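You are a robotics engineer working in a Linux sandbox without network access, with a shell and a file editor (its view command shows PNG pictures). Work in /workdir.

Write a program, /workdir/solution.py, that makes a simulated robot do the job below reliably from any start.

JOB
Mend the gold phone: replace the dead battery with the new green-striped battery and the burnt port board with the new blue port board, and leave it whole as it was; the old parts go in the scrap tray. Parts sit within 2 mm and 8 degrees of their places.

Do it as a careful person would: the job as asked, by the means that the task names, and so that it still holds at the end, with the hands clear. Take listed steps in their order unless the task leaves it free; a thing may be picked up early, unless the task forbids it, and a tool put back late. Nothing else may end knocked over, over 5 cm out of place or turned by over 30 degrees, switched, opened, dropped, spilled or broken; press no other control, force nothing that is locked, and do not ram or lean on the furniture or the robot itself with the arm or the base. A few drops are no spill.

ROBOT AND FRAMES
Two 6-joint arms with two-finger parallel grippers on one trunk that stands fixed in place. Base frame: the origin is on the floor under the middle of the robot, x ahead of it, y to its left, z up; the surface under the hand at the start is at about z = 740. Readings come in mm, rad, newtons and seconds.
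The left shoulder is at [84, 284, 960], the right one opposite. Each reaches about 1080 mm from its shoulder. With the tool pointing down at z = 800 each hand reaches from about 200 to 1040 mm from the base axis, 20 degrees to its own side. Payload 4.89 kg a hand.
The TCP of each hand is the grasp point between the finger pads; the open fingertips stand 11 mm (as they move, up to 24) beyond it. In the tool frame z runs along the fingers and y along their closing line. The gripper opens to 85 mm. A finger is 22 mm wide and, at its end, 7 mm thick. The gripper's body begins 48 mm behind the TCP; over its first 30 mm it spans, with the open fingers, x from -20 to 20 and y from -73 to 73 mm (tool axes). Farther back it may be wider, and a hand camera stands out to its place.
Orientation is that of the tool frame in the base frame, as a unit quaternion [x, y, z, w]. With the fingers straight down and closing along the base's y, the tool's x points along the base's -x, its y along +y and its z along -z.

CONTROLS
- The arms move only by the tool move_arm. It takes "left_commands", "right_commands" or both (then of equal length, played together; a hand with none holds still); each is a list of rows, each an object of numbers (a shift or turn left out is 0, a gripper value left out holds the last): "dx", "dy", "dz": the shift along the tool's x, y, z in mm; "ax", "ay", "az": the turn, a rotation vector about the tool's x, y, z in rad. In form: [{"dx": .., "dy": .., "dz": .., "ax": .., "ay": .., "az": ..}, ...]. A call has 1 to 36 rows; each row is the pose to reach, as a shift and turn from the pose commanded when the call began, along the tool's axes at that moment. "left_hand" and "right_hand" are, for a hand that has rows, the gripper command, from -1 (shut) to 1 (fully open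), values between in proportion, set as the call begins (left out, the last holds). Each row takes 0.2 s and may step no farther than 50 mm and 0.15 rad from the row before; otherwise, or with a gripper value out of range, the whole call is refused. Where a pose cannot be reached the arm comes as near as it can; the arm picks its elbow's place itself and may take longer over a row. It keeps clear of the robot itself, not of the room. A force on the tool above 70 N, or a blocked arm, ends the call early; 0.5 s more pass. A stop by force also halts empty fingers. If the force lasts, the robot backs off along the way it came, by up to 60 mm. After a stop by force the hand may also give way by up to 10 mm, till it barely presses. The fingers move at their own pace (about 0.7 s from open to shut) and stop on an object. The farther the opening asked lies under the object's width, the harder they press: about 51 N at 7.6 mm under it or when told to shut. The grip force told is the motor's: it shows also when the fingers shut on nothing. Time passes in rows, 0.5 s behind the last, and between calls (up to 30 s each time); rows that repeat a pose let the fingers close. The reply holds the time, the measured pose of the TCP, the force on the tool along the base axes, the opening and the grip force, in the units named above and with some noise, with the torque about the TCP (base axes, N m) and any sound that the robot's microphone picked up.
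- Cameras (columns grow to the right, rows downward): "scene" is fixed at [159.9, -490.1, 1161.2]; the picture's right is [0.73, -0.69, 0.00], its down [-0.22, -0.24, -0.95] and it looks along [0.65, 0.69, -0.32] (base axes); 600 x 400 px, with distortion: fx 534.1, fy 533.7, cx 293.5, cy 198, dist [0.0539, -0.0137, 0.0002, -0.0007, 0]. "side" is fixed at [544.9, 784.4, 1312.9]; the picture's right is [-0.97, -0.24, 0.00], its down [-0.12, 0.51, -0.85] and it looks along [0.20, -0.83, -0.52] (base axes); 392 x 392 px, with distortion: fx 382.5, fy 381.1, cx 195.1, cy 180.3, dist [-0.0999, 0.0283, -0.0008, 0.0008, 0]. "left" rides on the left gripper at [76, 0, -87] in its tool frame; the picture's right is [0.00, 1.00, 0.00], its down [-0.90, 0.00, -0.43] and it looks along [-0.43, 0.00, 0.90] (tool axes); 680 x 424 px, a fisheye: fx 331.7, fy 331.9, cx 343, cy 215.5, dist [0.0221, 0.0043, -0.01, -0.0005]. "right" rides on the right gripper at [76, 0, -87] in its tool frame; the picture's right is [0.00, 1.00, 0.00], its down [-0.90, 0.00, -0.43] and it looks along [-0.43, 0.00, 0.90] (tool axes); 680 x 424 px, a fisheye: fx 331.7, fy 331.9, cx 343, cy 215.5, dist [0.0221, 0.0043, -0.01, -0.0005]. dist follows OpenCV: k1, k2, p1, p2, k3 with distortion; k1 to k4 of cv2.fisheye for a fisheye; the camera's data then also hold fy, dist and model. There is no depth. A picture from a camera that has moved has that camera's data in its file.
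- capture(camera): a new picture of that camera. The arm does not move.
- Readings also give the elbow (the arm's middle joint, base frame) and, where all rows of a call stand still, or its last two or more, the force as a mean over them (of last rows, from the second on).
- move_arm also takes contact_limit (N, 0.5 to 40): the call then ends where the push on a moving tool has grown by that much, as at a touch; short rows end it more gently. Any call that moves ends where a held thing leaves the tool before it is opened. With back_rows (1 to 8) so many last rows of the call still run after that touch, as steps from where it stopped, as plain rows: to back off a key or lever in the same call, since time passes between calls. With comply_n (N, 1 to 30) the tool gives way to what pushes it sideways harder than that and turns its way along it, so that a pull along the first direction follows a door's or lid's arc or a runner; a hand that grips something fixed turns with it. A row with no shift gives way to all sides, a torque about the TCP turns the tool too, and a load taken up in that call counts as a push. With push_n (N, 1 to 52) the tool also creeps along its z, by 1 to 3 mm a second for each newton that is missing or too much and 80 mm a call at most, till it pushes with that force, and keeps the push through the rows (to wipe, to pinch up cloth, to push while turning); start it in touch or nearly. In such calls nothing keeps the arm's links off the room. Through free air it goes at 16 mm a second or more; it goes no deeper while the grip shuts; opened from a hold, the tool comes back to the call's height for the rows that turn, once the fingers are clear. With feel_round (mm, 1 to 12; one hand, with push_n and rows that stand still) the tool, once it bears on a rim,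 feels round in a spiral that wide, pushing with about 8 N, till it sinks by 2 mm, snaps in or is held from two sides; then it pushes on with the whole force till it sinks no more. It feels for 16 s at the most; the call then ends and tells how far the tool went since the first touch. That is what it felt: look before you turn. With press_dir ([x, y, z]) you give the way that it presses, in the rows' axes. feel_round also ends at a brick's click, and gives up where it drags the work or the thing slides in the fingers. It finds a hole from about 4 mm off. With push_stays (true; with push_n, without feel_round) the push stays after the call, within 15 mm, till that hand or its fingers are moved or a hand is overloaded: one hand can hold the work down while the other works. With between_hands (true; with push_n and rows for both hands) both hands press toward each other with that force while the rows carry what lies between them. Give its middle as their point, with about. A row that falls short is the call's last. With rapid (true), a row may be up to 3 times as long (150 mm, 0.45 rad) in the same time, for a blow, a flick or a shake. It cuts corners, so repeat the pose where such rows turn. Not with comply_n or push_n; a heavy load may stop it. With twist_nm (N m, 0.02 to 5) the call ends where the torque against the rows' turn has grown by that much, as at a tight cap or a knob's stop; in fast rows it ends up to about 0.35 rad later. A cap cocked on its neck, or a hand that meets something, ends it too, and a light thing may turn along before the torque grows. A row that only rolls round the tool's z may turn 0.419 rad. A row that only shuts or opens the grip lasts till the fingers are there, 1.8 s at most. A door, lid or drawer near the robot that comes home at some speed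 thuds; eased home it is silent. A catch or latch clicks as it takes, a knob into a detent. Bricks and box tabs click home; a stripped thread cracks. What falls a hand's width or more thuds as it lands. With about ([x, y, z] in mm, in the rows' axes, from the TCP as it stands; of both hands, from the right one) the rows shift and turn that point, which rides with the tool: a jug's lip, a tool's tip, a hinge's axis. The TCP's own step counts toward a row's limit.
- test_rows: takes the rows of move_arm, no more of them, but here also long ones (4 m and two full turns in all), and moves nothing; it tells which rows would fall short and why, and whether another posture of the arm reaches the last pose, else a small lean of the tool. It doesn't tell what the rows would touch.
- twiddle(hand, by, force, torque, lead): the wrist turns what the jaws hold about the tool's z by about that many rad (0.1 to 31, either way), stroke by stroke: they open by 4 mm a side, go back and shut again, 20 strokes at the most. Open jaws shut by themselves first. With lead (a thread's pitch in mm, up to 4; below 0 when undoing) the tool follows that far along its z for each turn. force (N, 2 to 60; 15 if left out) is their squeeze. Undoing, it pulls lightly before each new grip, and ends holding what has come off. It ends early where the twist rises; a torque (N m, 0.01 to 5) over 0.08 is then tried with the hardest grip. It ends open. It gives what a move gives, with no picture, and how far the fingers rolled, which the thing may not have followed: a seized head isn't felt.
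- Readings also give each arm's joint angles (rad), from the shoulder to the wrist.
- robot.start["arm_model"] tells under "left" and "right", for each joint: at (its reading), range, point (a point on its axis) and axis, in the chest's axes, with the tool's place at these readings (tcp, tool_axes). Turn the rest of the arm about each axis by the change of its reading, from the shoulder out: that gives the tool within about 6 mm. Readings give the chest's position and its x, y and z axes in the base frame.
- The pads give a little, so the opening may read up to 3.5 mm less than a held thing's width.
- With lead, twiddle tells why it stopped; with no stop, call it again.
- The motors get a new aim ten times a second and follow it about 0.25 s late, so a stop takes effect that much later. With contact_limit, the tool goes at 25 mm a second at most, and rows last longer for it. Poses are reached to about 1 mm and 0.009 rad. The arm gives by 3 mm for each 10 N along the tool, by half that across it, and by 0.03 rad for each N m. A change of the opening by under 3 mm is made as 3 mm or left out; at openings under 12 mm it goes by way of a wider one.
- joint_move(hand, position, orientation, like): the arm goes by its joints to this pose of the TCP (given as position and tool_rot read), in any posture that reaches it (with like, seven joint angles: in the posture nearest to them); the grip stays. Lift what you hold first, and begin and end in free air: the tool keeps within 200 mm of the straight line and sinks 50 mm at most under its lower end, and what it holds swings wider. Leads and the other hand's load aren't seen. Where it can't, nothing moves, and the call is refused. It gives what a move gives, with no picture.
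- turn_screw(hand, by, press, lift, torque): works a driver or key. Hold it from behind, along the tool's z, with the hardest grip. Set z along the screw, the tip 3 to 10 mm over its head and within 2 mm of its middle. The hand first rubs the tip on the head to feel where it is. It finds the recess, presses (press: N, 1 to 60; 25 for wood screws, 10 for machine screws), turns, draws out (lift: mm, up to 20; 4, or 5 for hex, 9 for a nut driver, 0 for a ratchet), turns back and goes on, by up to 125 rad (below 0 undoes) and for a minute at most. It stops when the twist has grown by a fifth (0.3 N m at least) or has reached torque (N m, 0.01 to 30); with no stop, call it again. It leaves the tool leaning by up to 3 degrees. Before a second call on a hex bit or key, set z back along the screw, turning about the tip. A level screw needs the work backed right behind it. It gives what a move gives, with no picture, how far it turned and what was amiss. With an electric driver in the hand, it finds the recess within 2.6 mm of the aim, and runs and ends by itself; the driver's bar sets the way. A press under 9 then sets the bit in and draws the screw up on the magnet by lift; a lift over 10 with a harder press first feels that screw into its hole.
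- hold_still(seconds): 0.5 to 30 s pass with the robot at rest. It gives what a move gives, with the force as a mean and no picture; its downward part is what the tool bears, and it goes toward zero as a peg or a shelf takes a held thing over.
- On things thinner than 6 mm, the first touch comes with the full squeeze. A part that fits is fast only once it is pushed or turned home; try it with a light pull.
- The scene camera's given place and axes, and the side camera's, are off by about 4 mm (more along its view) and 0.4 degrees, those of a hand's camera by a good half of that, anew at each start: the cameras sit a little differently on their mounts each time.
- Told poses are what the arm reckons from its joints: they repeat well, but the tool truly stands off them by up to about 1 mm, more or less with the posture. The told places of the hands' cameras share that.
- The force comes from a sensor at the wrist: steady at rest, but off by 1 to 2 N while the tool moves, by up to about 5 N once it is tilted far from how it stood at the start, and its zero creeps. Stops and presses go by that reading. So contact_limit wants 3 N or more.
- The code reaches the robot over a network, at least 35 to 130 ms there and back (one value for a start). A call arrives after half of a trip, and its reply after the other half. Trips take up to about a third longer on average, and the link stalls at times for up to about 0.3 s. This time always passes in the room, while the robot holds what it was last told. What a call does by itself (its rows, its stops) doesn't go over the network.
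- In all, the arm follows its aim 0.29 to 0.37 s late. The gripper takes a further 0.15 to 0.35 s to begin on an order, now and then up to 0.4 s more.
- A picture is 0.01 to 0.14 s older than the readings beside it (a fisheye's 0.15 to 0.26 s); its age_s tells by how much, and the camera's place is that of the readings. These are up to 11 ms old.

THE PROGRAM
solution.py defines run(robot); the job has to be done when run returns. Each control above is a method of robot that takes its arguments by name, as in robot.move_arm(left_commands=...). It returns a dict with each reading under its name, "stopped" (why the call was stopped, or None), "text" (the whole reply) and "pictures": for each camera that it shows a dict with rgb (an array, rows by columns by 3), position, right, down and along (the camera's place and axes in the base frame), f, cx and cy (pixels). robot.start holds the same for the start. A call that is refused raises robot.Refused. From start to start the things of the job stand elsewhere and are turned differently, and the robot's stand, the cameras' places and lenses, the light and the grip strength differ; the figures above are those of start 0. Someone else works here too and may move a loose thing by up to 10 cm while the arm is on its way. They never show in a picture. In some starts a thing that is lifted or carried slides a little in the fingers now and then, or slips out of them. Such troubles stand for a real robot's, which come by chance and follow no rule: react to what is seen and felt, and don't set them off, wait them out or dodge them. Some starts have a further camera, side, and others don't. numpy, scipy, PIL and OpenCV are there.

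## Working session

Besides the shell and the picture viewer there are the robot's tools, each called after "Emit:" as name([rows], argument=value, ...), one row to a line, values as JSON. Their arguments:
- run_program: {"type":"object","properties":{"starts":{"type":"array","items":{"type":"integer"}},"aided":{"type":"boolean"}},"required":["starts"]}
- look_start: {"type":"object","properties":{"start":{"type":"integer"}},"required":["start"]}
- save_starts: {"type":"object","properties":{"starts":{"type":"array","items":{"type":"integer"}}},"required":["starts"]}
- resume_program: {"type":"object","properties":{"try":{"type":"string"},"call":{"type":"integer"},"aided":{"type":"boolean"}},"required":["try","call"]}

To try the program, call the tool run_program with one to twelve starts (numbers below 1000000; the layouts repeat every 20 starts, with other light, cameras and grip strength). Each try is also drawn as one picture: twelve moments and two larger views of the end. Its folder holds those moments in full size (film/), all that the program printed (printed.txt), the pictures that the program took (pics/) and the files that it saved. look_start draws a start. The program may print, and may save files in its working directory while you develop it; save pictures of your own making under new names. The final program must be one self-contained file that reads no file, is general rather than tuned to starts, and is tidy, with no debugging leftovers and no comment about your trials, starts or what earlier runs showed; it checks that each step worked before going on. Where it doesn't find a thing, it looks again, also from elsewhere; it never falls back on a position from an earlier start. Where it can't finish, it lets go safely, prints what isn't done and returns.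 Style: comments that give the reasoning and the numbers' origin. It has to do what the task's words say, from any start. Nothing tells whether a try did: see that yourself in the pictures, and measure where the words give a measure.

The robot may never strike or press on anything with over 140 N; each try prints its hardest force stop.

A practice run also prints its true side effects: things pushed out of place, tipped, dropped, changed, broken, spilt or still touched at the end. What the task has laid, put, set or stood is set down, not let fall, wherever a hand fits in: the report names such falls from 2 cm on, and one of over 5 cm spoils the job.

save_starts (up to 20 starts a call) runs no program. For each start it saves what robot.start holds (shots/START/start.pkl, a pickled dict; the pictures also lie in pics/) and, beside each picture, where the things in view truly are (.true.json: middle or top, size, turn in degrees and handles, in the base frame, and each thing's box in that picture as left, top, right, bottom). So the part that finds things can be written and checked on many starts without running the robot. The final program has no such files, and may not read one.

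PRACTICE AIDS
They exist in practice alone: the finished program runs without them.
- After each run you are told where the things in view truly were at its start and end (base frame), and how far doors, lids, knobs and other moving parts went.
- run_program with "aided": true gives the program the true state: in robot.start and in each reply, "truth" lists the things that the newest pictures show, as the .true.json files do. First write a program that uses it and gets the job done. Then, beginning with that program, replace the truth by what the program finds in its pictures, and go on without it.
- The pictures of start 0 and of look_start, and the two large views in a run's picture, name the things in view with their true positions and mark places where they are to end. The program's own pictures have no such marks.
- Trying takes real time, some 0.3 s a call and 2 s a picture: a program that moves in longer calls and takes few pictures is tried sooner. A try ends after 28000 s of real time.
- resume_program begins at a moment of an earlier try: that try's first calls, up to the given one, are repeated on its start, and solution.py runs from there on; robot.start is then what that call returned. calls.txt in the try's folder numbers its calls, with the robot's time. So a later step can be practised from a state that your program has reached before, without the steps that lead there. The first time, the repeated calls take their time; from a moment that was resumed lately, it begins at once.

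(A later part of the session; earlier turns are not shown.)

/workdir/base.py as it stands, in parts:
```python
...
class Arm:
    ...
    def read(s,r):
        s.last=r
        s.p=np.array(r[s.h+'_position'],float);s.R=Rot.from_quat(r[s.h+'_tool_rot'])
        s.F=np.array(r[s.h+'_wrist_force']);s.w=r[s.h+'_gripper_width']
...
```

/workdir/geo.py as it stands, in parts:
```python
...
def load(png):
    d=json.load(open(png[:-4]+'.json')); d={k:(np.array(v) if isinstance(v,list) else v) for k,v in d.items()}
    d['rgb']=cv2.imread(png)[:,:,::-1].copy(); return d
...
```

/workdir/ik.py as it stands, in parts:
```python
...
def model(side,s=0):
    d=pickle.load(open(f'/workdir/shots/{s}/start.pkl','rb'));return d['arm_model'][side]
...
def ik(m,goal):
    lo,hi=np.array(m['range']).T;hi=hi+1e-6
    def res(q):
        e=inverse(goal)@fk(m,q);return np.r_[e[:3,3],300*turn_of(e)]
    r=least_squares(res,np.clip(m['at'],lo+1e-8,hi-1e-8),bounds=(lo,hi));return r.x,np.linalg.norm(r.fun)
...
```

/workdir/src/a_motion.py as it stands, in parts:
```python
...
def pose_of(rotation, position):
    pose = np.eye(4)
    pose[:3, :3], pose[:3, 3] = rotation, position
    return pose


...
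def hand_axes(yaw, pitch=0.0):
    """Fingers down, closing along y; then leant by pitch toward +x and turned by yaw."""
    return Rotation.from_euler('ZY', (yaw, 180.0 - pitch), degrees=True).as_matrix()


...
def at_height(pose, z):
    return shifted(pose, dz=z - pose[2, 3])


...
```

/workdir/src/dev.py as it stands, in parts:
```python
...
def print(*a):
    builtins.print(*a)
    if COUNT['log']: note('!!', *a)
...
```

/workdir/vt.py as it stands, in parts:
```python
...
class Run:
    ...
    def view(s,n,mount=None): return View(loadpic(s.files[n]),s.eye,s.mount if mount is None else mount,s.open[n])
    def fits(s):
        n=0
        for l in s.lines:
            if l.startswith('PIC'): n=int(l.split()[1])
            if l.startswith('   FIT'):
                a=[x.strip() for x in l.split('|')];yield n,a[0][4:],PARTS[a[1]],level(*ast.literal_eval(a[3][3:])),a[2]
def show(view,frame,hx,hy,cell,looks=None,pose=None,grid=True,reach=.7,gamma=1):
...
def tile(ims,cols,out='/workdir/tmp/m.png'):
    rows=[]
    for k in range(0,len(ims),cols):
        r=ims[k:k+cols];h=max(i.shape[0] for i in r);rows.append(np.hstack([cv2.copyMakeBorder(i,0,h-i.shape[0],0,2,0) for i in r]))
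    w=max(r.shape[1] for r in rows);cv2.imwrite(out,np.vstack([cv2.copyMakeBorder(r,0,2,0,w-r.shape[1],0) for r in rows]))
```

```bash
cd /workdir && cat src/exp.py mkexp.py vt.py; cat runs/034_start0/log.txt | cut -c1-220 | head -150; ls runs/034_start0 runs/034_start0/pics | head -80
```

```text
import copy
def run(robot):
    job = restore(robot)
    at = {RIBBON: (518.4, 324.4), RETAINER: (601.7, 341.6), GUARD: (524.5, 146.8), SPEAKER: (584.5, 126.1), MOTOR: (593.6, 180.7)}
    for p, (x, y) in at.items():
        job.places[p] = job.laid[p] = level(x, y, job.bench + p.thickness)
    job.places[NEW_BOARD] = level(651, -63, 757.7, -10)
    job.places[NEW_BATTERY] = level(666.7, 28, 757.5, -10)
    del job.seats[OLD_BOARD]
    for p in (GUARD, SPEAKER, MOTOR, RETAINER, RIBBON, NEW_BOARD, OLD_BOARD, NEW_BATTERY):
        try:
            note('=====', p.name)
            job.spot = job.free_spot(p, True)
            job.take(p)
            if p in (NEW_BOARD, OLD_BOARD):
                job.spot = job.spot @ level(0, 0, 0, -90)
            job.lay_aside()
            if p in (NEW_BOARD, OLD_BOARD):
                p.turn, p.width, p.opening, p.depth, p.along = 0, 46, 54, 4.8, np.array((1, 0, 0, 0))
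                job.places[p] = job.places[p]
            half = p.looks.half[1 if p.turn else 0]
            u = -3 if p is GUARD else half - 3
            p.pinch = (0, -u, p.depth) if p.turn else (u, 0, p.depth)
            for k in range(2):
                job.take(p, -65)
                job.lay_aside(110 if p is not RIBBON else 88)
                v = job.look_down(*job.places[p][:2, 3], 165, -90)
                log_fit('rolled', p, job.places[p] @ level(0, 0, 0, p.turn), job.places[p], 1)
                if p not in (MOTOR, RETAINER) or not candidates(v, p.sides[1].looks, at_height(job.places[p], 749), 20, 30): break
        except (Mishap, Trouble) as e:
            print(e); job.let_go()
# mkexp.py RUN expfile : solution.py = library + restore(robot) + experiment
import sys,re
L=open(f'runs/{sys.argv[1]}/log.txt').read().splitlines()
st=[l for l in L if l.startswith('STATE')][-1][6:].replace(']] [[',']],[[')
b=[l for l in L if l.startswith('eye')][-1].split('[')[2].strip('] ').split()
felt={}
for l in L:
    m=re.match(r'felt (.*?) \[(.*?)\]',l)
    if m and m[1] not in felt: felt[m[1]]=[float(x) for x in m[2].split()]
src=''.join(open(f'src/{f}.py').read() for f in('a_motion','dev','b_vision','c_parts','d_job')).replace('def run(robot)','def whole(robot)')
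src+=f'''
def restore(robot):
    start_log()
    robot.start.setdefault('arm_model', {{'left': {{'point': [(60, 420)]}}, 'right': {{'point': [(60, -420)]}}}})
    job = Repair(robot)
    job.mount, job.phone, job.eye = (np.array(a) for a in ({st}))
    job.arm.rebase(np.array(({",".join(b)})))
    job.bench = job.phone[2, 3] - 31.3
    felt = {felt}
    job.places = {{p: job.phone @ p.seat for p in BUILT_IN}}
    job.seats = {{p: at_height(job.phone @ p.seat, felt[p.name][2]) for p in BUILT_IN if p.name in felt}}
    note('STATE', job.mount.tolist(), job.phone.tolist(), job.eye.tolist())
    return job
'''+open(sys.argv[2]).read()
open('solution.py','w').write(src)
import sys;sys.path.insert(0,'/workdir')
import json,os,glob,re,ast
for f in ('a_motion','dev','b_vision','c_parts'): exec(open(f'/workdir/src/{f}.py').read())
PARTS={p.name:p for p in list(globals().values()) if isinstance(p,Part)}
def loadpic(png):
    d=json.load(open(png[:-4]+'.json')); d={k:(np.array(v) if isinstance(v,list) else v) for k,v in d.items()}
    d['rgb']=cv2.imread(png)[:,:,::-1].copy(); return d
class Run:
    def __init__(s,name):
        s.name=name;f=f'/workdir/runs/{name}/log.txt';s.lines=open(f if os.path.exists(f) else f.replace('log.txt','printed.txt')).read().splitlines()
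        fs=sorted(glob.glob(f'/workdir/runs/{name}/pics/*_left.png'),key=lambda f:int(os.path.basename(f).split('_')[0]))
        s.files=[f for f in fs if '/000_' not in f]   # index 0 is the eye capture
        s.open={int(l.split()[1]):float(l.split()[2]) for l in s.lines if l.startswith('PIC')}
        s.files=([None]+fs)[-len(s.open)-1:]
        st=[l for l in s.lines if l.startswith('STATE')]
        if st: s.mount,s.phone,s.eye=(np.array(a) for a in ast.literal_eval(st[-1][6:].replace(']] [[',']],[[')))
    def view(s,n,mount=None): return View(loadpic(s.files[n]),s.eye,s.mount if mount is None else mount,s.open[n])
    def fits(s):
        n=0
        for l in s.lines:
            if l.startswith('PIC'): n=int(l.split()[1])
            if l.startswith('   FIT'):
                a=[x.strip() for x in l.split('|')];yield n,a[0][4:],PARTS[a[1]],level(*ast.literal_eval(a[3][3:])),a[2]
def show(view,frame,hx,hy,cell,looks=None,pose=None,grid=True,reach=.7,gamma=1):
    im=np.clip(np.nan_to_num(view.plan(frame,hx,hy,cell)),0,255);im=(255*(im/255)**gamma).astype(np.uint8)[::-1,::-1,::-1].copy()
    H,W=im.shape[:2]
    def px(x,y): return (int(round((W-1)/2-y/cell)),int(round((H-1)/2-x/cell)))
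    if grid:
        for g in range(-int(hx//5)*5,int(hx)+1,5):
            u,v=px(g,hy);cv2.line(im,(0,v),(6,v),(0,255,255),1);cv2.putText(im,str(g),(8,v+4),0,.35,(0,255,255),1)
        for g in range(-int(hy//5)*5,int(hy)+1,5):
            u,v=px(hx,g);cv2.line(im,(u,0),(u,6),(0,255,255),1)
            if g%10==0: cv2.putText(im,str(g),(u-8,18),0,.35,(0,255,255),1)
    if looks is not None:
        idx,off,w,n=find_edges(view,looks,pose,reach);o=dict(zip(idx,off))
        P=apply(pose,looks.points);C=view.camera[:3,3]
        P=apply(inverse(frame),P);C=apply(inverse(frame),C);P=C+(P-C)*(C[2]/(C[2]-P[:,2]))[:,None]
        for i,p in enumerate(P):
            cv2.circle(im,px(p[0],p[1]),1,(255,0,255) if i not in o else (0,255,0) if abs(o[i])<.4 else (0,0,255),-1)
    return im
def tile(ims,cols,out='/workdir/tmp/m.png'):
    rows=[]
    for k in range(0,len(ims),cols):
        r=ims[k:k+cols];h=max(i.shape[0] for i in r);rows.append(np.hstack([cv2.copyMakeBorder(i,0,h-i.shape[0],0,2,0) for i in r]))
    w=max(r.shape[1] for r in rows);cv2.imwrite(out,np.vstack([cv2.copyMakeBorder(r,0,2,0,w-r.shape[1],0) for r in rows]))
STATE [[0.9999938902225096, 0.0018364461137762506, 0.002974387890359742, -1.4714546171819691], [-0.0018398174234183688, 0.9999976678314136, 0.0011311072371830249, -1.1214403657982435], [-0.002972303736095752, -0.00113657
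===== board guard
PIC 1 85.2 [601.  297.  932.5] 425.1
find board guard
PIC 2 85.2 [566.  146.3 796.9] 428.5
   cand 0.94 0.91 0.92 [524.8 146.8 746. ] -0.0
   cand 0.95 0.91 0.92 [524.8 146.8 746. ] -0.0
felt board guard [524.79 146.84 745.3 ] over table seat -24.85 over bench 5.3
PIC 3 56.4 [528.1 147.2 772.3] 431.3
   FIT hover | board guard | [0.1  0.03 0.  ] 0.1 0.9 | at [524.79, 146.84, 745.3, -0.03]
   lower [0.59 0.73 0.2 ] [-0.    0.    0.05] [-0.1  0.   0.6]
   width 48.0
PIC 4 48.0 [529.  147.6 761.9] 438.6
   FIT gripped | board guard | [-0.03  0.    0.  ] 0.0 0.75 | at [524.89, 147.59, 745.3, 0.1]
   held [ 0.55  0.   -0.09]
   pulled [] [-0.7  0.   0.1] [ 0.5 -0.5  9.6]
   lower [ 0.09 -0.48  0.19] [-0.08  0.08  0.13] [-0.3  0.1  1.1]
find board guard
PIC 5 85.2 [518.2 383.8 797.2] 457.6
   cand 0.96 0.88 0.93 [519.  426.1 744.8] -89.6
   cand 0.96 0.88 0.93 [519.  426.1 744.8] -89.6
felt board guard [518.96 426.12 745.3 ] over table seat -24.85 over bench 5.3
PIC 6 56.4 [518.9 414.1 769.7] 461.0
   FIT hover | board guard | [ 0.46 -0.48  0.  ] -0.41 0.96 | at [518.96, 426.12, 745.3, -89.64]
   lower [-0.09  0.23 -0.64] [-0.07 -0.11  0.08] [-2.9 -1.3 -1.8]
   width 48.0
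PIC 7 48.0 [518.3 414.4 759.2] 468.4
   FIT gripped | board guard | [0.53 0.   0.  ] -0.0 0.86 | at [518.34, 425.65, 745.3, -90.04]
   held [ 0.33 -0.   -0.98]
   pulled [] [-2.4 -1.3 -2.6] [ 0.   0.  10.5]
   lower [-0.4   0.63  7.06] [ 0.1  -0.03 -0.1 ] [ 0.7 -0.1  5.3]
PIC 8 85.2 [517.9 385.1 797.3] 488.5
   FIT rolled | board guard | [0. 0. 0.] 0.0 1 | at [518.16, 426.57, 752.3, -90.07]
===== loudspeaker
PIC 9 85.2 [601.7 297.3 932.1] 493.1
find loudspeaker
PIC 10 85.2 [626.3 126.1 796.9] 496.4
   cand 0.96 0.89 0.93 [548.5  44.  746.1] 2.1
PIC 11 85.2 [589.5  45.6 797.5] 500.2
   cand 0.96 0.91 0.93 [548.5  43.8 745.8] 2.0
   cand 0.96 0.91 0.93 [548.5  43.8 745.8] 2.0
   lower [ 0.76 -0.02 -0.38] [0.34 0.01 0.03] [-0.2  0.3  0.6]
find loudspeaker
PIC 12 85.2 [590.1  44.8 797. ] 513.4
   cand 0.9 0.91 0.93 [548.6  43.7 745.4] 2.1
   cand 0.9 0.91 0.93 [548.6  43.7 745.4] 2.1
felt loudspeaker [548.56  43.73 745.4 ] over table seat -24.75 over bench 5.4
PIC 13 54.4 [548.8  43.8 773. ] 516.4
   FIT hover | loudspeaker | [-0.19  0.36  0.  ] -0.31 0.95 | at [548.56, 43.73, 745.4, 2.13]
   lower [-0.08  0.21 -0.16] [-0.35  0.22  0.12] [0.1 0.1 1. ]
   width 46.0
PIC 14 46.0 [548.4  44.1 762.2] 523.8
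   FIT gripped | loudspeaker | [-0.67  0.    0.  ] 0.0 0.9 | at [548.36, 44.01, 745.4, 1.85]
   held [0.5  0.   0.06]
   pulled [] [-0.5  0.1 -0.1] [0.5 0.5 9.5]
   lower [ 0.06 -0.14  0.18] [ 0.16 -0.16 -0.35] [-0.2  0.3  0.5]
find loudspeaker
PIC 15 85.2 [518.6 108.7 797.6] 543.2
   cand 0.96 0.9 0.93 [518.8 150.2 745.7] -89.8
   cand 0.96 0.9 0.93 [518.8 150.2 745.7] -89.8
felt loudspeaker [518.84 150.18 745.3 ] over table seat -24.85 over bench 5.3
PIC 16 54.4 [518.7 129.9 770.4] 546.5
   FIT hover | loudspeaker | [-0.42 -0.59  0.  ] 0.62 0.93 | at [518.84, 150.18, 745.3, -89.77]
   lower [ 0.44  0.22 -0.35] [-0.    0.19 -0.26] [-2.6 -1.3 -2.6]
   width 46.0
PIC 17 46.0 [519.  130.6 759.7] 554.0
   FIT gripped | loudspeaker | [ 0.41 -0.    0.  ] -0.0 0.9 | at [518.68, 150.6, 745.3, -89.39]
   held [ 0.08 -0.   -0.47]
   pulled [] [-2.7 -1.1 -3. ] [ 0.3 -0.1 10.2]
   lower [-0.14  0.2   3.61] [-0.08  0.03 -0.39] [ 1.1 -0.2  4.8]
PIC 18 85.2 [518.6 109.3 797.3] 573.0
   FIT rolled | loudspeaker | [0. 0. 0.] -0.0 1 | at [518.45, 150.12, 748.93, -90.36]
===== buzzer motor
PIC 19 85.2 [601.  296.1 932.5] 577.6
find buzzer motor
PIC 20 85.2 [593.7 139.4 797.2] 582.3
   cand 0.98 0.75 0.94 [593.5 180.9 744.8] -0.9
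   cand 0.98 0.75 0.94 [593.5 180.9 744.8] -0.9
felt buzzer motor [593.46 180.88 743.8 ] over table seat -24.3 over bench 3.8
PIC 21 19.2 [593.1 177.6 773.8] 585.0
   FIT hover | buzzer motor | [ 0.23 -0.01  0.  ] 0.9 0.91 | at [593.46, 180.88, 743.8, -0.91]
   lower [ 0.19  0.13 -0.76] [-0.16  0.32 -0.39] [-0.4  0.4  1. ]
   width 13.9
PIC 22 13.9 [593.9 177.6 763.8] 592.5
   FIT gripped | buzzer motor | [ 0.   -0.11  0.  ] 0.0 1.0 | at [593.94, 180.87, 743.8, -0.44]
   held [-0.17  0.   -0.77]
   pulled [] [-0.7  0.5 -0.3] [-0.1 -0.   9.9]
   lower [ 0.22 -0.11  0.31] [ 0.   -0.32  0.13] [-0.8  0.   0.6]
find buzzer motor
PIC 23 85.2 [519.1 450.1 796.8] 610.8
   cand 0.93 0.83 0.96 [518.9 492.3 737.3] -0.3
   cand 0.93 0.83 0.96 [518.9 492.3 737.2] -0.3
felt buzzer motor [518.91 492.32 743.8 ] over table seat -24.3 over bench 3.8
    mv 613.7 [518.8 473.4 769.8] -> [517.9, 472.0, 803.1] F [-2.8 -1.3 -2.4] w 19.2 {'left_hand': -0.5529411764705883}  []
!! the arm was stopped: out of reach
===== steel retainer
PIC 24 84.8 [601.7 297.4 932.4] 620.4
find steel retainer
PIC 25 84.8 [643.  341.9 797.2] 623.2
   cand 0.96 0.87 0.91 [601.6 341.3 746.1] 0.1
   cand 0.95 0.87 0.91 [601.6 341.4 746. ] 0.1
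felt steel retainer [601.62 341.35 744.4 ] over table seat -24.6 over bench 4.4
PIC 26 52.8 [608.7 341.8 772.1] 626.0
   FIT hover | steel retainer | [0.5 0.2 0. ] 0.44 1.0 | at [601.62, 341.35, 744.4, 0.1]
   lower [-0.74  0.48 -0.19] [0.46 0.   0.04] [-0.2  0.2  0.2]
   width 44.9
PIC 27 44.9 [609.7 342.3 761.5] 633.5
   FIT gripped | steel retainer | [0.58 0.   0.  ] -0.0 1.0 | at [602.11, 342.49, 744.4, 0.53]
   held [-0.64  0.   -0.92]
   pulled [] [-0.3  0.4 -0.3] [-0.4  0.   9.7]
   lower [-0.08 -0.1   0.23] [-0.16 -0.   -0.35] [-0.3  0.1  1.4]
find steel retainer
PIC 28 84.8 [578.4 444.5 797.1] 652.5
   cand 1.0 0.94 0.9 [578.6 486.2 745.1] -90.0
   cand 1.0 0.94 0.9 [578.6 486.2 745.1] -90.0
felt steel retainer [578.64 486.18 744.4 ] over table seat -24.6 over bench 4.4
    mv 655.5 [578.6 470.4 769.4] -> [578.5, 469.0, 804.7] F [-2.8 -1.4 -2.6] w 52.8 {'left_hand': 0.24705882352941178}  []
!! the arm was stopped: out of reach
===== ribbon bridge
PIC 29 84.8 [601.7 296.9 931.5] 661.6
!! there is no room on the mat for the ribbon bridge
===== blue port board
PIC 30 84.8 [601.1 296.1 932.2] 665.0
find blue port board
PIC 31 84.8 [ 644.5 -103.8  797.4] 670.1
   cand 0.81 0.84 0.87 [651.1 -63.3 757.9] -9.6
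   cand 0.81 0.84 0.87 [651.1 -63.3 757.9] -9.6
   lower [ 0.11 -0.33 -0.23] [0.19 0.31 0.11] [-0.7  0.6  1. ]
find blue port board
PIC 32 85.2 [ 644.2 -103.3  797.3] 682.7
   cand 0.79 0.84 0.85 [651.3 -63.2 757.7] -9.8
   cand 0.79 0.84 0.85 [651.3 -63.2 757.7] -9.8
felt blue port board [651.27 -63.18 757.7 ] over table seat -10.2 over bench 17.7
PIC 33 13.7 [646.1 -60.2 788.7] 685.4
   FIT hover | blue port board | [ 0.17 -0.25  0.  ] 0.8 0.75 | at [651.27, -63.18, 757.7, -9.83]
   lower [-0.14 -0.45 -0.  ] [ 0.16 -0.15  0.31] [-1.1  0.2  1. ]
   width 8.8
PIC 34 8.8 [646.6 -61.5 779.3] 692.4
   FIT gripped | blue port board | [0.   0.01 0.  ] 0.0 0.53 | at [651.71, -63.51, 757.7, -9.27]
   held [ 0.27 -0.    0.09]
   pulled [] [-0.8  0.5 -0.6] [-0.4 -0.1  8.8]
    mv 697.6 [583.  383.2 802.8] -> [589.2, 332.3, 801.6] F [-0.8  0.1  0.2] w 8.8 {}  []
!! the arm was stopped: out of reach
    mv 700.1 [583.  383.2 802.8] -> [588.7, 332.8, 802.4] F [-1.3  0.1  0.5] w 8.8 {}  []
!! the arm was stopped: out of reach
===== burnt port board
PIC 35 85.2 [600.8 296.5 932.5] 710.8
find burnt port board
PIC 36 85.2 [691.  106.3 796.8] 715.4
   cand 0.74 0.69 0.52 [690.8 147.5 768.1] -0.5
runs/034_start0:
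calls.txt
film
film.png
log.txt
pics
printed.txt
solution.py

runs/034_start0/pics:
259_left.json
259_left.png
263_left.json
263_left.png
265_left.json
265_left.png
267_left.json
267_left.png
269_left.json
269_left.png
275_left.json
275_left.png
286_left.json
286_left.png
288_left.json
288_left.png
295_left.json
295_left.png
305_left.json
305_left.png
308_left.json
308_left.png
310_left.json
310_left.png
312_left.json
312_left.png
319_left.json
319_left.png
321_left.json
321_left.png
328_left.json
328_left.png
338_left.json
338_left.png
340_left.json
340_left.png
347_left.json
347_left.png
357_left.json
357_left.png
360_left.json
360_left.png
362_left.json
362_left.png
364_left.json
364_left.png
370_left.json
370_left.png
381_left.json
381_left.png
385_left.json
385_left.png
387_left.json
387_left.png
389_left.json
389_left.png
395_left.json
395_left.png
406_left.json
406_left.png
410_left.json
410_left.png
413_left.json
413_left.png
415_left.json
415_left.png
423_left.json
423_left.png
425_left.json
425_left.png
```

```bash
cd /workdir && sed -n 150,260p runs/034_start0/log.txt | cut -c1-220; python - <<'E'
from vt import *
r=Run('034_start0')
ims=[]
for n,tag,p,pose,a in r.fits():
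    if tag.strip()=='rolled':
        print(n,p.name,pose[:3,3])
        ims.append(show(r.view(n),at_height(pose,745),32,32,.14))
tile(ims,3)
E
```

```text
   cand 0.74 0.69 0.52 [690.8 147.5 768.1] -0.5
   cand 0.74 0.69 0.52 [690.8 147.5 768.1] -0.5
   lower [-0.15 -0.12 -0.1 ] [ 0.16 -0.16 -0.35] [-0.9  0.6  1.4]
felt burnt port board [690.93 147.02 767.8 ] over table seat -0.1 over bench 27.8
   lower [-0.44  0.07 -0.1 ] [-0.02  0.1  -0.26] [-1.   0.2  0. ]
   width 8.8
PIC 37 8.8 [685.7 149.4 789.6] 734.0
   FIT gripped | burnt port board | [-0.    0.27  0.  ] 0.0 0.42 | at [690.95, 147.02, 767.8, -0.27]
   held [-0.47 -0.   -0.09]
   pulled [] [-0.8  0.5 -1.4] [-0.2 -0.7  9.5]
    mv 739.4 [520.8 380.1 802.8] -> [542.2, 349.6, 804.1] F [-0.7  0.1  0.1] w 8.8 {}  []
!! the arm was stopped: out of reach
    mv 741.9 [520.8 380.1 802.8] -> [541.1, 348.7, 802.5] F [-0.9  0.4  0.7] w 8.8 {}  []
!! the arm was stopped: out of reach
===== green-striped battery
PIC 38 85.2 [601.5 297.2 932.1] 752.5
!! there is no room on the mat for the green-striped battery
8 board guard [518.16 426.57 752.3 ]
18 loudspeaker [518.45 150.12 748.93]
```

View /workdir/tmp/m.png

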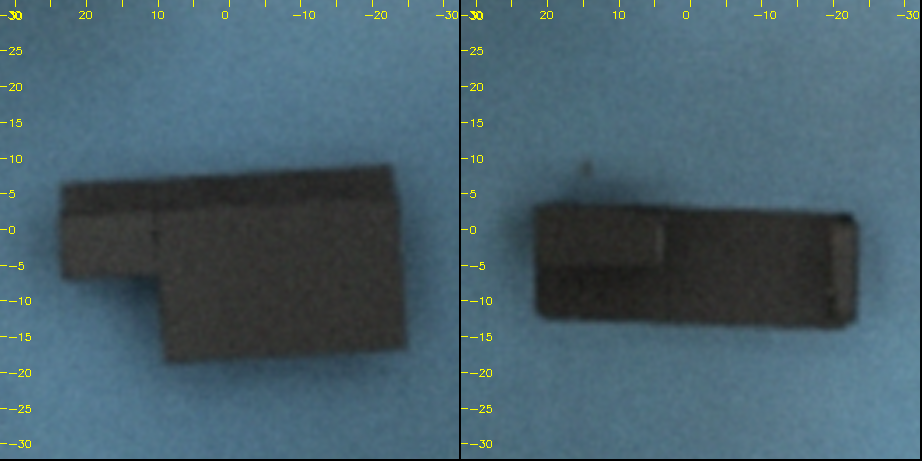

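```bash
cd /workdir && cat ik.py; grep -n "" runs/034_start0/calls.txt | sed -n '335,350p' | cut -c1-400; python - <<'E'
import pickle
s=pickle.load(open('shots/0/start.pkl','rb'))
print(s['arm_model']['left'])
E
```

```text
from vt import *
import pickle
def model(side,s=0):
    d=pickle.load(open(f'/workdir/shots/{s}/start.pkl','rb'));return d['arm_model'][side]
def fk(m,q):
    T=np.eye(4)
    for a,p,ax,qq in zip(m['at'],m['point'],m['axis'],q):
        R=Rotation.from_rotvec(np.array(ax)*(qq-a)).as_matrix();T=T@pose_of(R,np.array(p)-R@p)
    return shifted(T@pose_of(np.array(m['tool_axes']).T,m['tcp']),dz=960)
def ik(m,goal):
    lo,hi=np.array(m['range']).T;hi=hi+1e-6
    def res(q):
        e=inverse(goal)@fk(m,q);return np.r_[e[:3,3],300*turn_of(e)]
    r=least_squares(res,np.clip(m['at'],lo+1e-8,hi-1e-8),bounds=(lo,hi));return r.x,np.linalg.norm(r.fun)
if __name__=='__main__':
    m=model('left')
    for pitch in (-20,0,10,20,30):
      for yaw in (-90,-30,0,45,90):
        o=[]
        for y in (-150,-80,0,100,250):
            lo,hi=600,1150
            for _ in range(8):
                x=(lo+hi)/2;q,e=ik(m,pose_of(hand_axes(yaw,pitch),(x,y,770)))
                if e<.5 and q[3]>.15:lo=x
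                else:hi=x
            o.append(round(lo))
        print(pitch,yaw,o)
335:335 610.9 s capture
336:336 613.7 s move_arm
337:337 614.8 s move_arm
338:338 620.4 s move_arm
339:339 620.5 s capture
340:340 623.2 s move_arm
341:341 623.3 s capture
342:342 626.0 s move_arm
343:343 626.1 s capture
344:344 627.1 s move_arm
345:345 628.0 s move_arm
346:346 629.0 s move_arm
347:347 631.5 s move_arm
348:348 633.5 s move_arm
349:349 633.5 s capture
350:350 635.3 s move_arm
{'at': [-0.17279, 0.27157, 0.0, 1.44688, 1.71705, 1.56713, -0.17349], 'range': [[-2.96706, 2.96706], [-1.65806, 1.95477], [0.0, 0.0], [0.03491, 2.86234], [-1.15192, 4.76475], [-2.96706, 2.96706], [-3.05433, 3.05433]], 'point': [[60.0, 420.0, 0.0], [83.7, 284.1, 0.0], [83.7, 284.1, 0.0], [173.5, 432.7, 409.4], [555.5, 499.4, 351.7], [577.3, 374.3, 351.7], [675.8, 391.1, 251.6]], 'axis': [[0.0, 0.0, -1.0], [-0.172, 0.9851, 0.0], [0.0, 0.0, 0.0], [-0.172, 0.9851, 0.0], [0.172, -0.9851, 0.0], [0.9851, 0.172, -0.0014], [0.0007, 0.0039, 1.0]], 'slides': [False, False, False, False, False, False, False], 'tcp': [675.7, 390.6, 109.6], 'tool_axes': [[-1.0, 0.0007, 0.0007], [0.0007, 1.0, -0.0039], [-0.0007, -0.0039, -1.0]]}
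```

```bash
cd /workdir && cat > tmp/q.py <<'E'
from ik import *
m=model('left')
for pitch in (-65,45):
  for yaw in (-90,-45,0,45,90,180):
    print(pitch,yaw)
    for x in (460,520,580):
        o=[]
        for y in (0,150,300,414,470):
            q,e=ik(m,pose_of(hand_axes(yaw,pitch),(x,y,765)))
            o.append(f"{np.round(np.degrees(q[[3,4,5,6]])).astype(int)} {e:.0f}")
        print('   ',x,' | '.join(o))
E
PYTHONPATH=. python tmp/q.py
```

```text
Traceback (most recent call last):
  File "/workdir/tmp/q.py", line 1, in <module>
    from ik import *
  File "/workdir/ik.py", line 1, in <module>
    from vt import *
  File "/workdir/vt.py", line 3, in <module>
    for f in ('a_motion','dev','b_vision','c_parts'): exec(open(f'/workdir/src/{f}.py').read())
                                                      ~~~~^^^^^^^^^^^^^^^^^^^^^^^^^^^^^^^^^^^^^
  File "<string>", line 3, in <module>
ModuleNotFoundError: No module named 'cv2'
```

```bash
cd /workdir && PYTHONPATH=.:$PYTHONPATH python tmp/q.py
```

```text
-65 -90
    460 [ 65  67 128 -21] 0 | [ 94  88 135 -28] 0 | [116 112 145 -42] 0 | [129 143 152 -62] 0 | [134 165 155 -78] 0
    520 [ 56  64 130 -23] 0 | [ 87  86 138 -31] 0 | [108 111 147 -45] 0 | [121 140 153 -65] 0 | [125 159 155 -80] 0
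    580 [ 45  59 133 -26] 0 | [ 78  83 140 -34] 0 | [100 109 148 -48] 0 | [112 137 153 -68] 0 | [115 153 155 -81] 0
-65 -45
    460 [48 51 98 -4] 0 | [ 76  67 107  -8] 0 | [ 94  79 118 -14] 0 | [103  88 128 -21] 0 | [106  92 132 -25] 0
    520 [ 30  41 100  -5] 0 | [ 65  60 109  -9] 0 | [ 83  73 119 -15] 0 | [ 92  82 128 -21] 0 | [ 95  86 132 -25] 0
    580 [  8  31 102  -6] 15 | [ 50  53 110 -10] 0 | [ 70  66 120 -16] 0 | [ 80  75 128 -21] 0 | [ 83  79 132 -25] 0
-65 0
    460 [65 61 69 11] 0 | [82 68 79  5] 0 | [91 73 91 -1] 0 | [ 93  75 101  -5] 0 | [ 93  75 105  -7] 0
    520 [49 53 70 10] 0 | [68 61 80  5] 0 | [78 66 91  0] 0 | [ 81  68 100  -5] 0 | [ 80  68 104  -7] 0
    580 [27 41 71  9] 0 | [53 53 81  4] 0 | [64 58 91  0] 0 | [66 60 99 -4] 0 | [ 66  60 103  -6] 0
-65 45
    460 [98 95 40 34] 0 | [105  89  52  22] 0 | [106  84  65  12] 0 | [102  80  75   7] 0 | [99 78 79  5] 0
    520 [87 88 41 33] 0 | [94 83 52 22] 0 | [95 78 64 13] 0 | [91 74 73  8] 0 | [87 72 77  6] 0
    580 [75 80 41 32] 0 | [82 76 52 22] 0 | [82 72 63 14] 0 | [78 68 71  9] 0 | [75 65 74  7] 0
-65 90
    460 [129 199  27 111] 0 | [138 151  28  63] 0 | [133 116  40  33] 0 | [125 102  50  23] 0 | [120  96  54  19] 0
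    520 [120 188  26 109] 0 | [129 147  27  66] 0 | [124 114  37  38] 0 | [117  99  46  27] 0 | [111  94  50  23] 0
    580 [112 179  26 107] 0 | [119 143  27  69] 0 | [115 112  35  42] 0 | [107  97  43  30] 0 | [103  91  47  26] 0
-65 180
    460 [ 105   21 -134   26] 0 | [ 130   42 -119   15] 0 | [150  59 -86  -2] 0 | [155  57 -49 -24] 0 | [152  47 -37 -37] 0
    520 [ 101   21 -129   22] 0 | [ 124   40 -114   12] 0 | [141  52 -87  -1] 0 | [145  52 -61 -15] 0 | [143  47 -50 -23] 0
    580 [  95   20 -125   19] 0 | [ 117   36 -110   10] 0 | [131  46 -88  -1] 0 | [135  46 -67 -11] 0 | [134  43 -58 -17] 0
45 -90
    460 [128 182  47 -69] 0 | [139 163  45 -97] 0 | [ 139  138   51 -125] 0 | [ 133  123   57 -140] 0 | [ 128  118   61 -146] 0
    520 [120 174  47 -71] 0 | [129 158  45 -96] 0 | [ 129  136   49 -121] 0 | [ 124  122   55 -135] 0 | [ 120  116   58 -141] 0
    580 [111 166  46 -73] 0 | [119 152  45 -95] 0 | [ 120  133   49 -118] 0 | [ 115  120   53 -131] 0 | [ 111  115   55 -137] 0
45 -45
    460 [133 222  78 -12] 0 | [149 231  62 -32] 0 | [158 215  47 -68] 0 | [156 181  45 -95] 0 | [ 152  166   46 -105] 0
    520 [126 215  75 -15] 0 | [141 221  61 -33] 0 | [148 207  49 -61] 0 | [147 183  45 -84] 0 | [144 171  45 -93] 0
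    580 [119 208  73 -17] 0 | [132 212  61 -33] 0 | [139 201  50 -56] 0 | [138 183  46 -76] 0 | [135 172  45 -85] 0
45 0
    460 [124 204 120  35] 0 | [142 229 109  20] 0 | [155 255  87  -3] 0 | [161 262  67 -26] 0 | [161 255  59 -37] 0
    520 [118 202 117  31] 0 | [135 223 106  17] 0 | [147 240  88  -2] 0 | [152 243  72 -19] 0 | [152 239  65 -28] 0
    580 [112 199 115  27] 0 | [128 217 104  14] 0 | [139 230  88  -2] 0 | [142 231  75 -16] 0 | [142 228  69 -23] 0
45 45
    460 [106 143 135  97] 0 | [127 171 135  81] 0 | [143 206 130  56] 0 | [150 233 119  34] 0 | [152 242 112  23] 0
    520 [100 144 135  91] 0 | [121 171 134  75] 0 | [136 201 128  53] 0 | [142 221 119  34] 0 | [143 228 113  26] 0
    580 [ 94 145 135  86] 0 | [114 171 133  70] 0 | [127 196 128  50] 0 | [133 212 119  34] 0 | [135 218 114  27] 0
45 90
    460 [ 81  94 120 145] 0 | [106 113 126 134] 0 | [124 136 132 118] 0 | [135 159 135  99] 0 | [138 172 135  87] 0
    520 [ 74  92 122 142] 0 | [ 98 112 127 131] 0 | [116 134 132 115] 0 | [126 154 135  97] 0 | [128 165 135  88] 0
    580 [ 64  89 123 139] 0 | [ 90 109 128 128] 0 | [107 131 133 112] 0 | [116 149 135  97] 0 | [119 158 135  88] 0
45 180
    460 [  81   86   72 -161] 0 | [  96   91   81 -171] 0 | [ 104   95   91 -175] 28 | [ 105   94  100 -175] 66 | [ 104   93  104 -175] 84
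    520 [  69   80   74 -163] 0 | [  85   86   82 -172] 0 | [  93   89   91 -175] 28 | [  94   89   99 -175] 63 | [  93   88  103 -175] 80
    580 [  55   72   75 -164] 0 | [  72   79   82 -172] 0 | [  81   83   91 -175] 28 | [  82   83   99 -175] 61 | [  80   82  102 -175] 76
```

```bash
cd /workdir && cat > sc.py <<'E'
import sys,glob,re,collections,numpy as np
S=collections.defaultdict(list)
for pat in sys.argv[1:]:
  for f in sorted(glob.glob(f'runs/{pat}*/log.txt')):
    L=open(f).read().splitlines()
    for i,l in enumerate(L):
        if l.startswith('find ') and i+2<len(L) and L[i+1].startswith('PIC'):
            c=[];j=i+2
            while j<len(L) and L[j].startswith('   cand'): c.append([float(x) for x in L[j].split()[1:4]]);j+=1
            c=[x for x in c if x[0]>=.55 and x[1]>.4 and x[2]>.3]
            if c: b=max(c,key=sum);S[l[5:]].append((round(sum(b),2),b,f[5:-8],i))
for k,v in S.items():
    v.sort();print(k,len(v),'median',v[len(v)//2][:2]);[print('    ',x) for x in v[:4]]
E
python sc.py 030 032
```

```text
gold back shell 66 median (2.64, [0.78, 0.94, 0.92])
     (2.54, [0.89, 0.84, 0.81], '032_start14', 418)
     (2.54, [0.9, 0.81, 0.83], '030_start13', 463)
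     (2.56, [0.71, 0.92, 0.93], '030_start17', 1)
     (2.56, [0.91, 0.81, 0.84], '030_start17', 460)
green-striped battery 57 median (2.52, [0.82, 0.9, 0.8])
     (1.63, [0.6, 0.71, 0.32], '030_start14', 31)
     (1.88, [0.59, 0.76, 0.53], '032_start3', 31)
     (1.91, [0.62, 0.76, 0.53], '030_start16', 33)
     (2.1, [0.59, 0.88, 0.63], '030_start13', 31)
blue port board 50 median (2.48, [0.79, 0.83, 0.86])
     (2.02, [0.58, 0.7, 0.74], '032_start7', 45)
     (2.06, [0.57, 0.75, 0.74], '032_start14', 41)
     (2.09, [0.62, 0.75, 0.72], '030_start10', 43)
     (2.1, [0.62, 0.74, 0.74], '030_start14', 40)
loudspeaker 72 median (2.68, [0.92, 0.88, 0.88])
     (2.47, [0.75, 0.85, 0.87], '030_start11', 78)
     (2.48, [0.72, 0.88, 0.88], '030_start10', 87)
     (2.57, [0.76, 0.9, 0.91], '030_start15', 410)
     (2.57, [0.79, 0.9, 0.88], '030_start12', 447)
board guard 61 median (2.75, [0.9, 0.92, 0.93])
     (2.56, [0.74, 0.9, 0.92], '032_start3', 586)
     (2.65, [0.87, 0.9, 0.88], '032_start6', 99)
     (2.66, [0.82, 0.92, 0.92], '032_start3', 579)
     (2.67, [0.88, 0.9, 0.89], '030_start16', 98)
steel retainer 61 median (2.77, [0.91, 0.92, 0.94])
     (2.42, [0.75, 0.9, 0.77], '032_start0', 351)
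     (2.48, [0.83, 0.9, 0.75], '030_start12', 112)
     (2.55, [0.75, 0.9, 0.9], '030_start15', 357)
     (2.57, [0.78, 0.84, 0.95], '032_start3', 433)
ribbon bridge 62 median (2.59, [0.89, 0.78, 0.92])
     (1.53, [0.61, 0.58, 0.34], '032_start3', 315)
     (1.86, [0.7, 0.76, 0.4], '032_start3', 383)
     (1.88, [0.73, 0.75, 0.4], '032_start3', 340)
     (1.95, [0.79, 0.76, 0.4], '032_start3', 397)
scrap tray 64 median (2.58, [0.95, 0.63, 1.0])
     (2.38, [0.59, 0.79, 1.0], '030_start15', 52)
     (2.43, [0.86, 0.57, 1.0], '030_start15', 200)
     (2.43, [0.87, 0.56, 1.0], '030_start17', 155)
     (2.44, [0.92, 0.52, 1.0], '030_start17', 221)
dead battery 31 median (2.18, [0.78, 0.73, 0.67])
     (2.1, [0.73, 0.7, 0.67], '030_start11', 142)
     (2.12, [0.71, 0.74, 0.67], '030_start16', 147)
     (2.12, [0.76, 0.72, 0.64], '030_start10', 151)
     (2.13, [0.72, 0.74, 0.67], '030_start12', 146)
buzzer motor 58 median (2.75, [1.0, 0.81, 0.94])
     (2.54, [0.81, 0.79, 0.94], '030_start16', 265)
     (2.62, [0.91, 0.75, 0.96], '032_start3', 243)
     (2.64, [0.96, 0.74, 0.94], '030_start15', 241)
     (2.65, [0.89, 0.8, 0.96], '030_start13', 250)
burnt port board 30 median (2.05, [0.83, 0.71, 0.51])
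     (1.6, [0.59, 0.65, 0.36], '032_start14', 205)
     (1.86, [0.76, 0.68, 0.42], '030_start12', 207)
     (1.88, [0.66, 0.7, 0.52], '030_start10', 212)
     (1.92, [0.68, 0.7, 0.54], '030_start15', 187)
```

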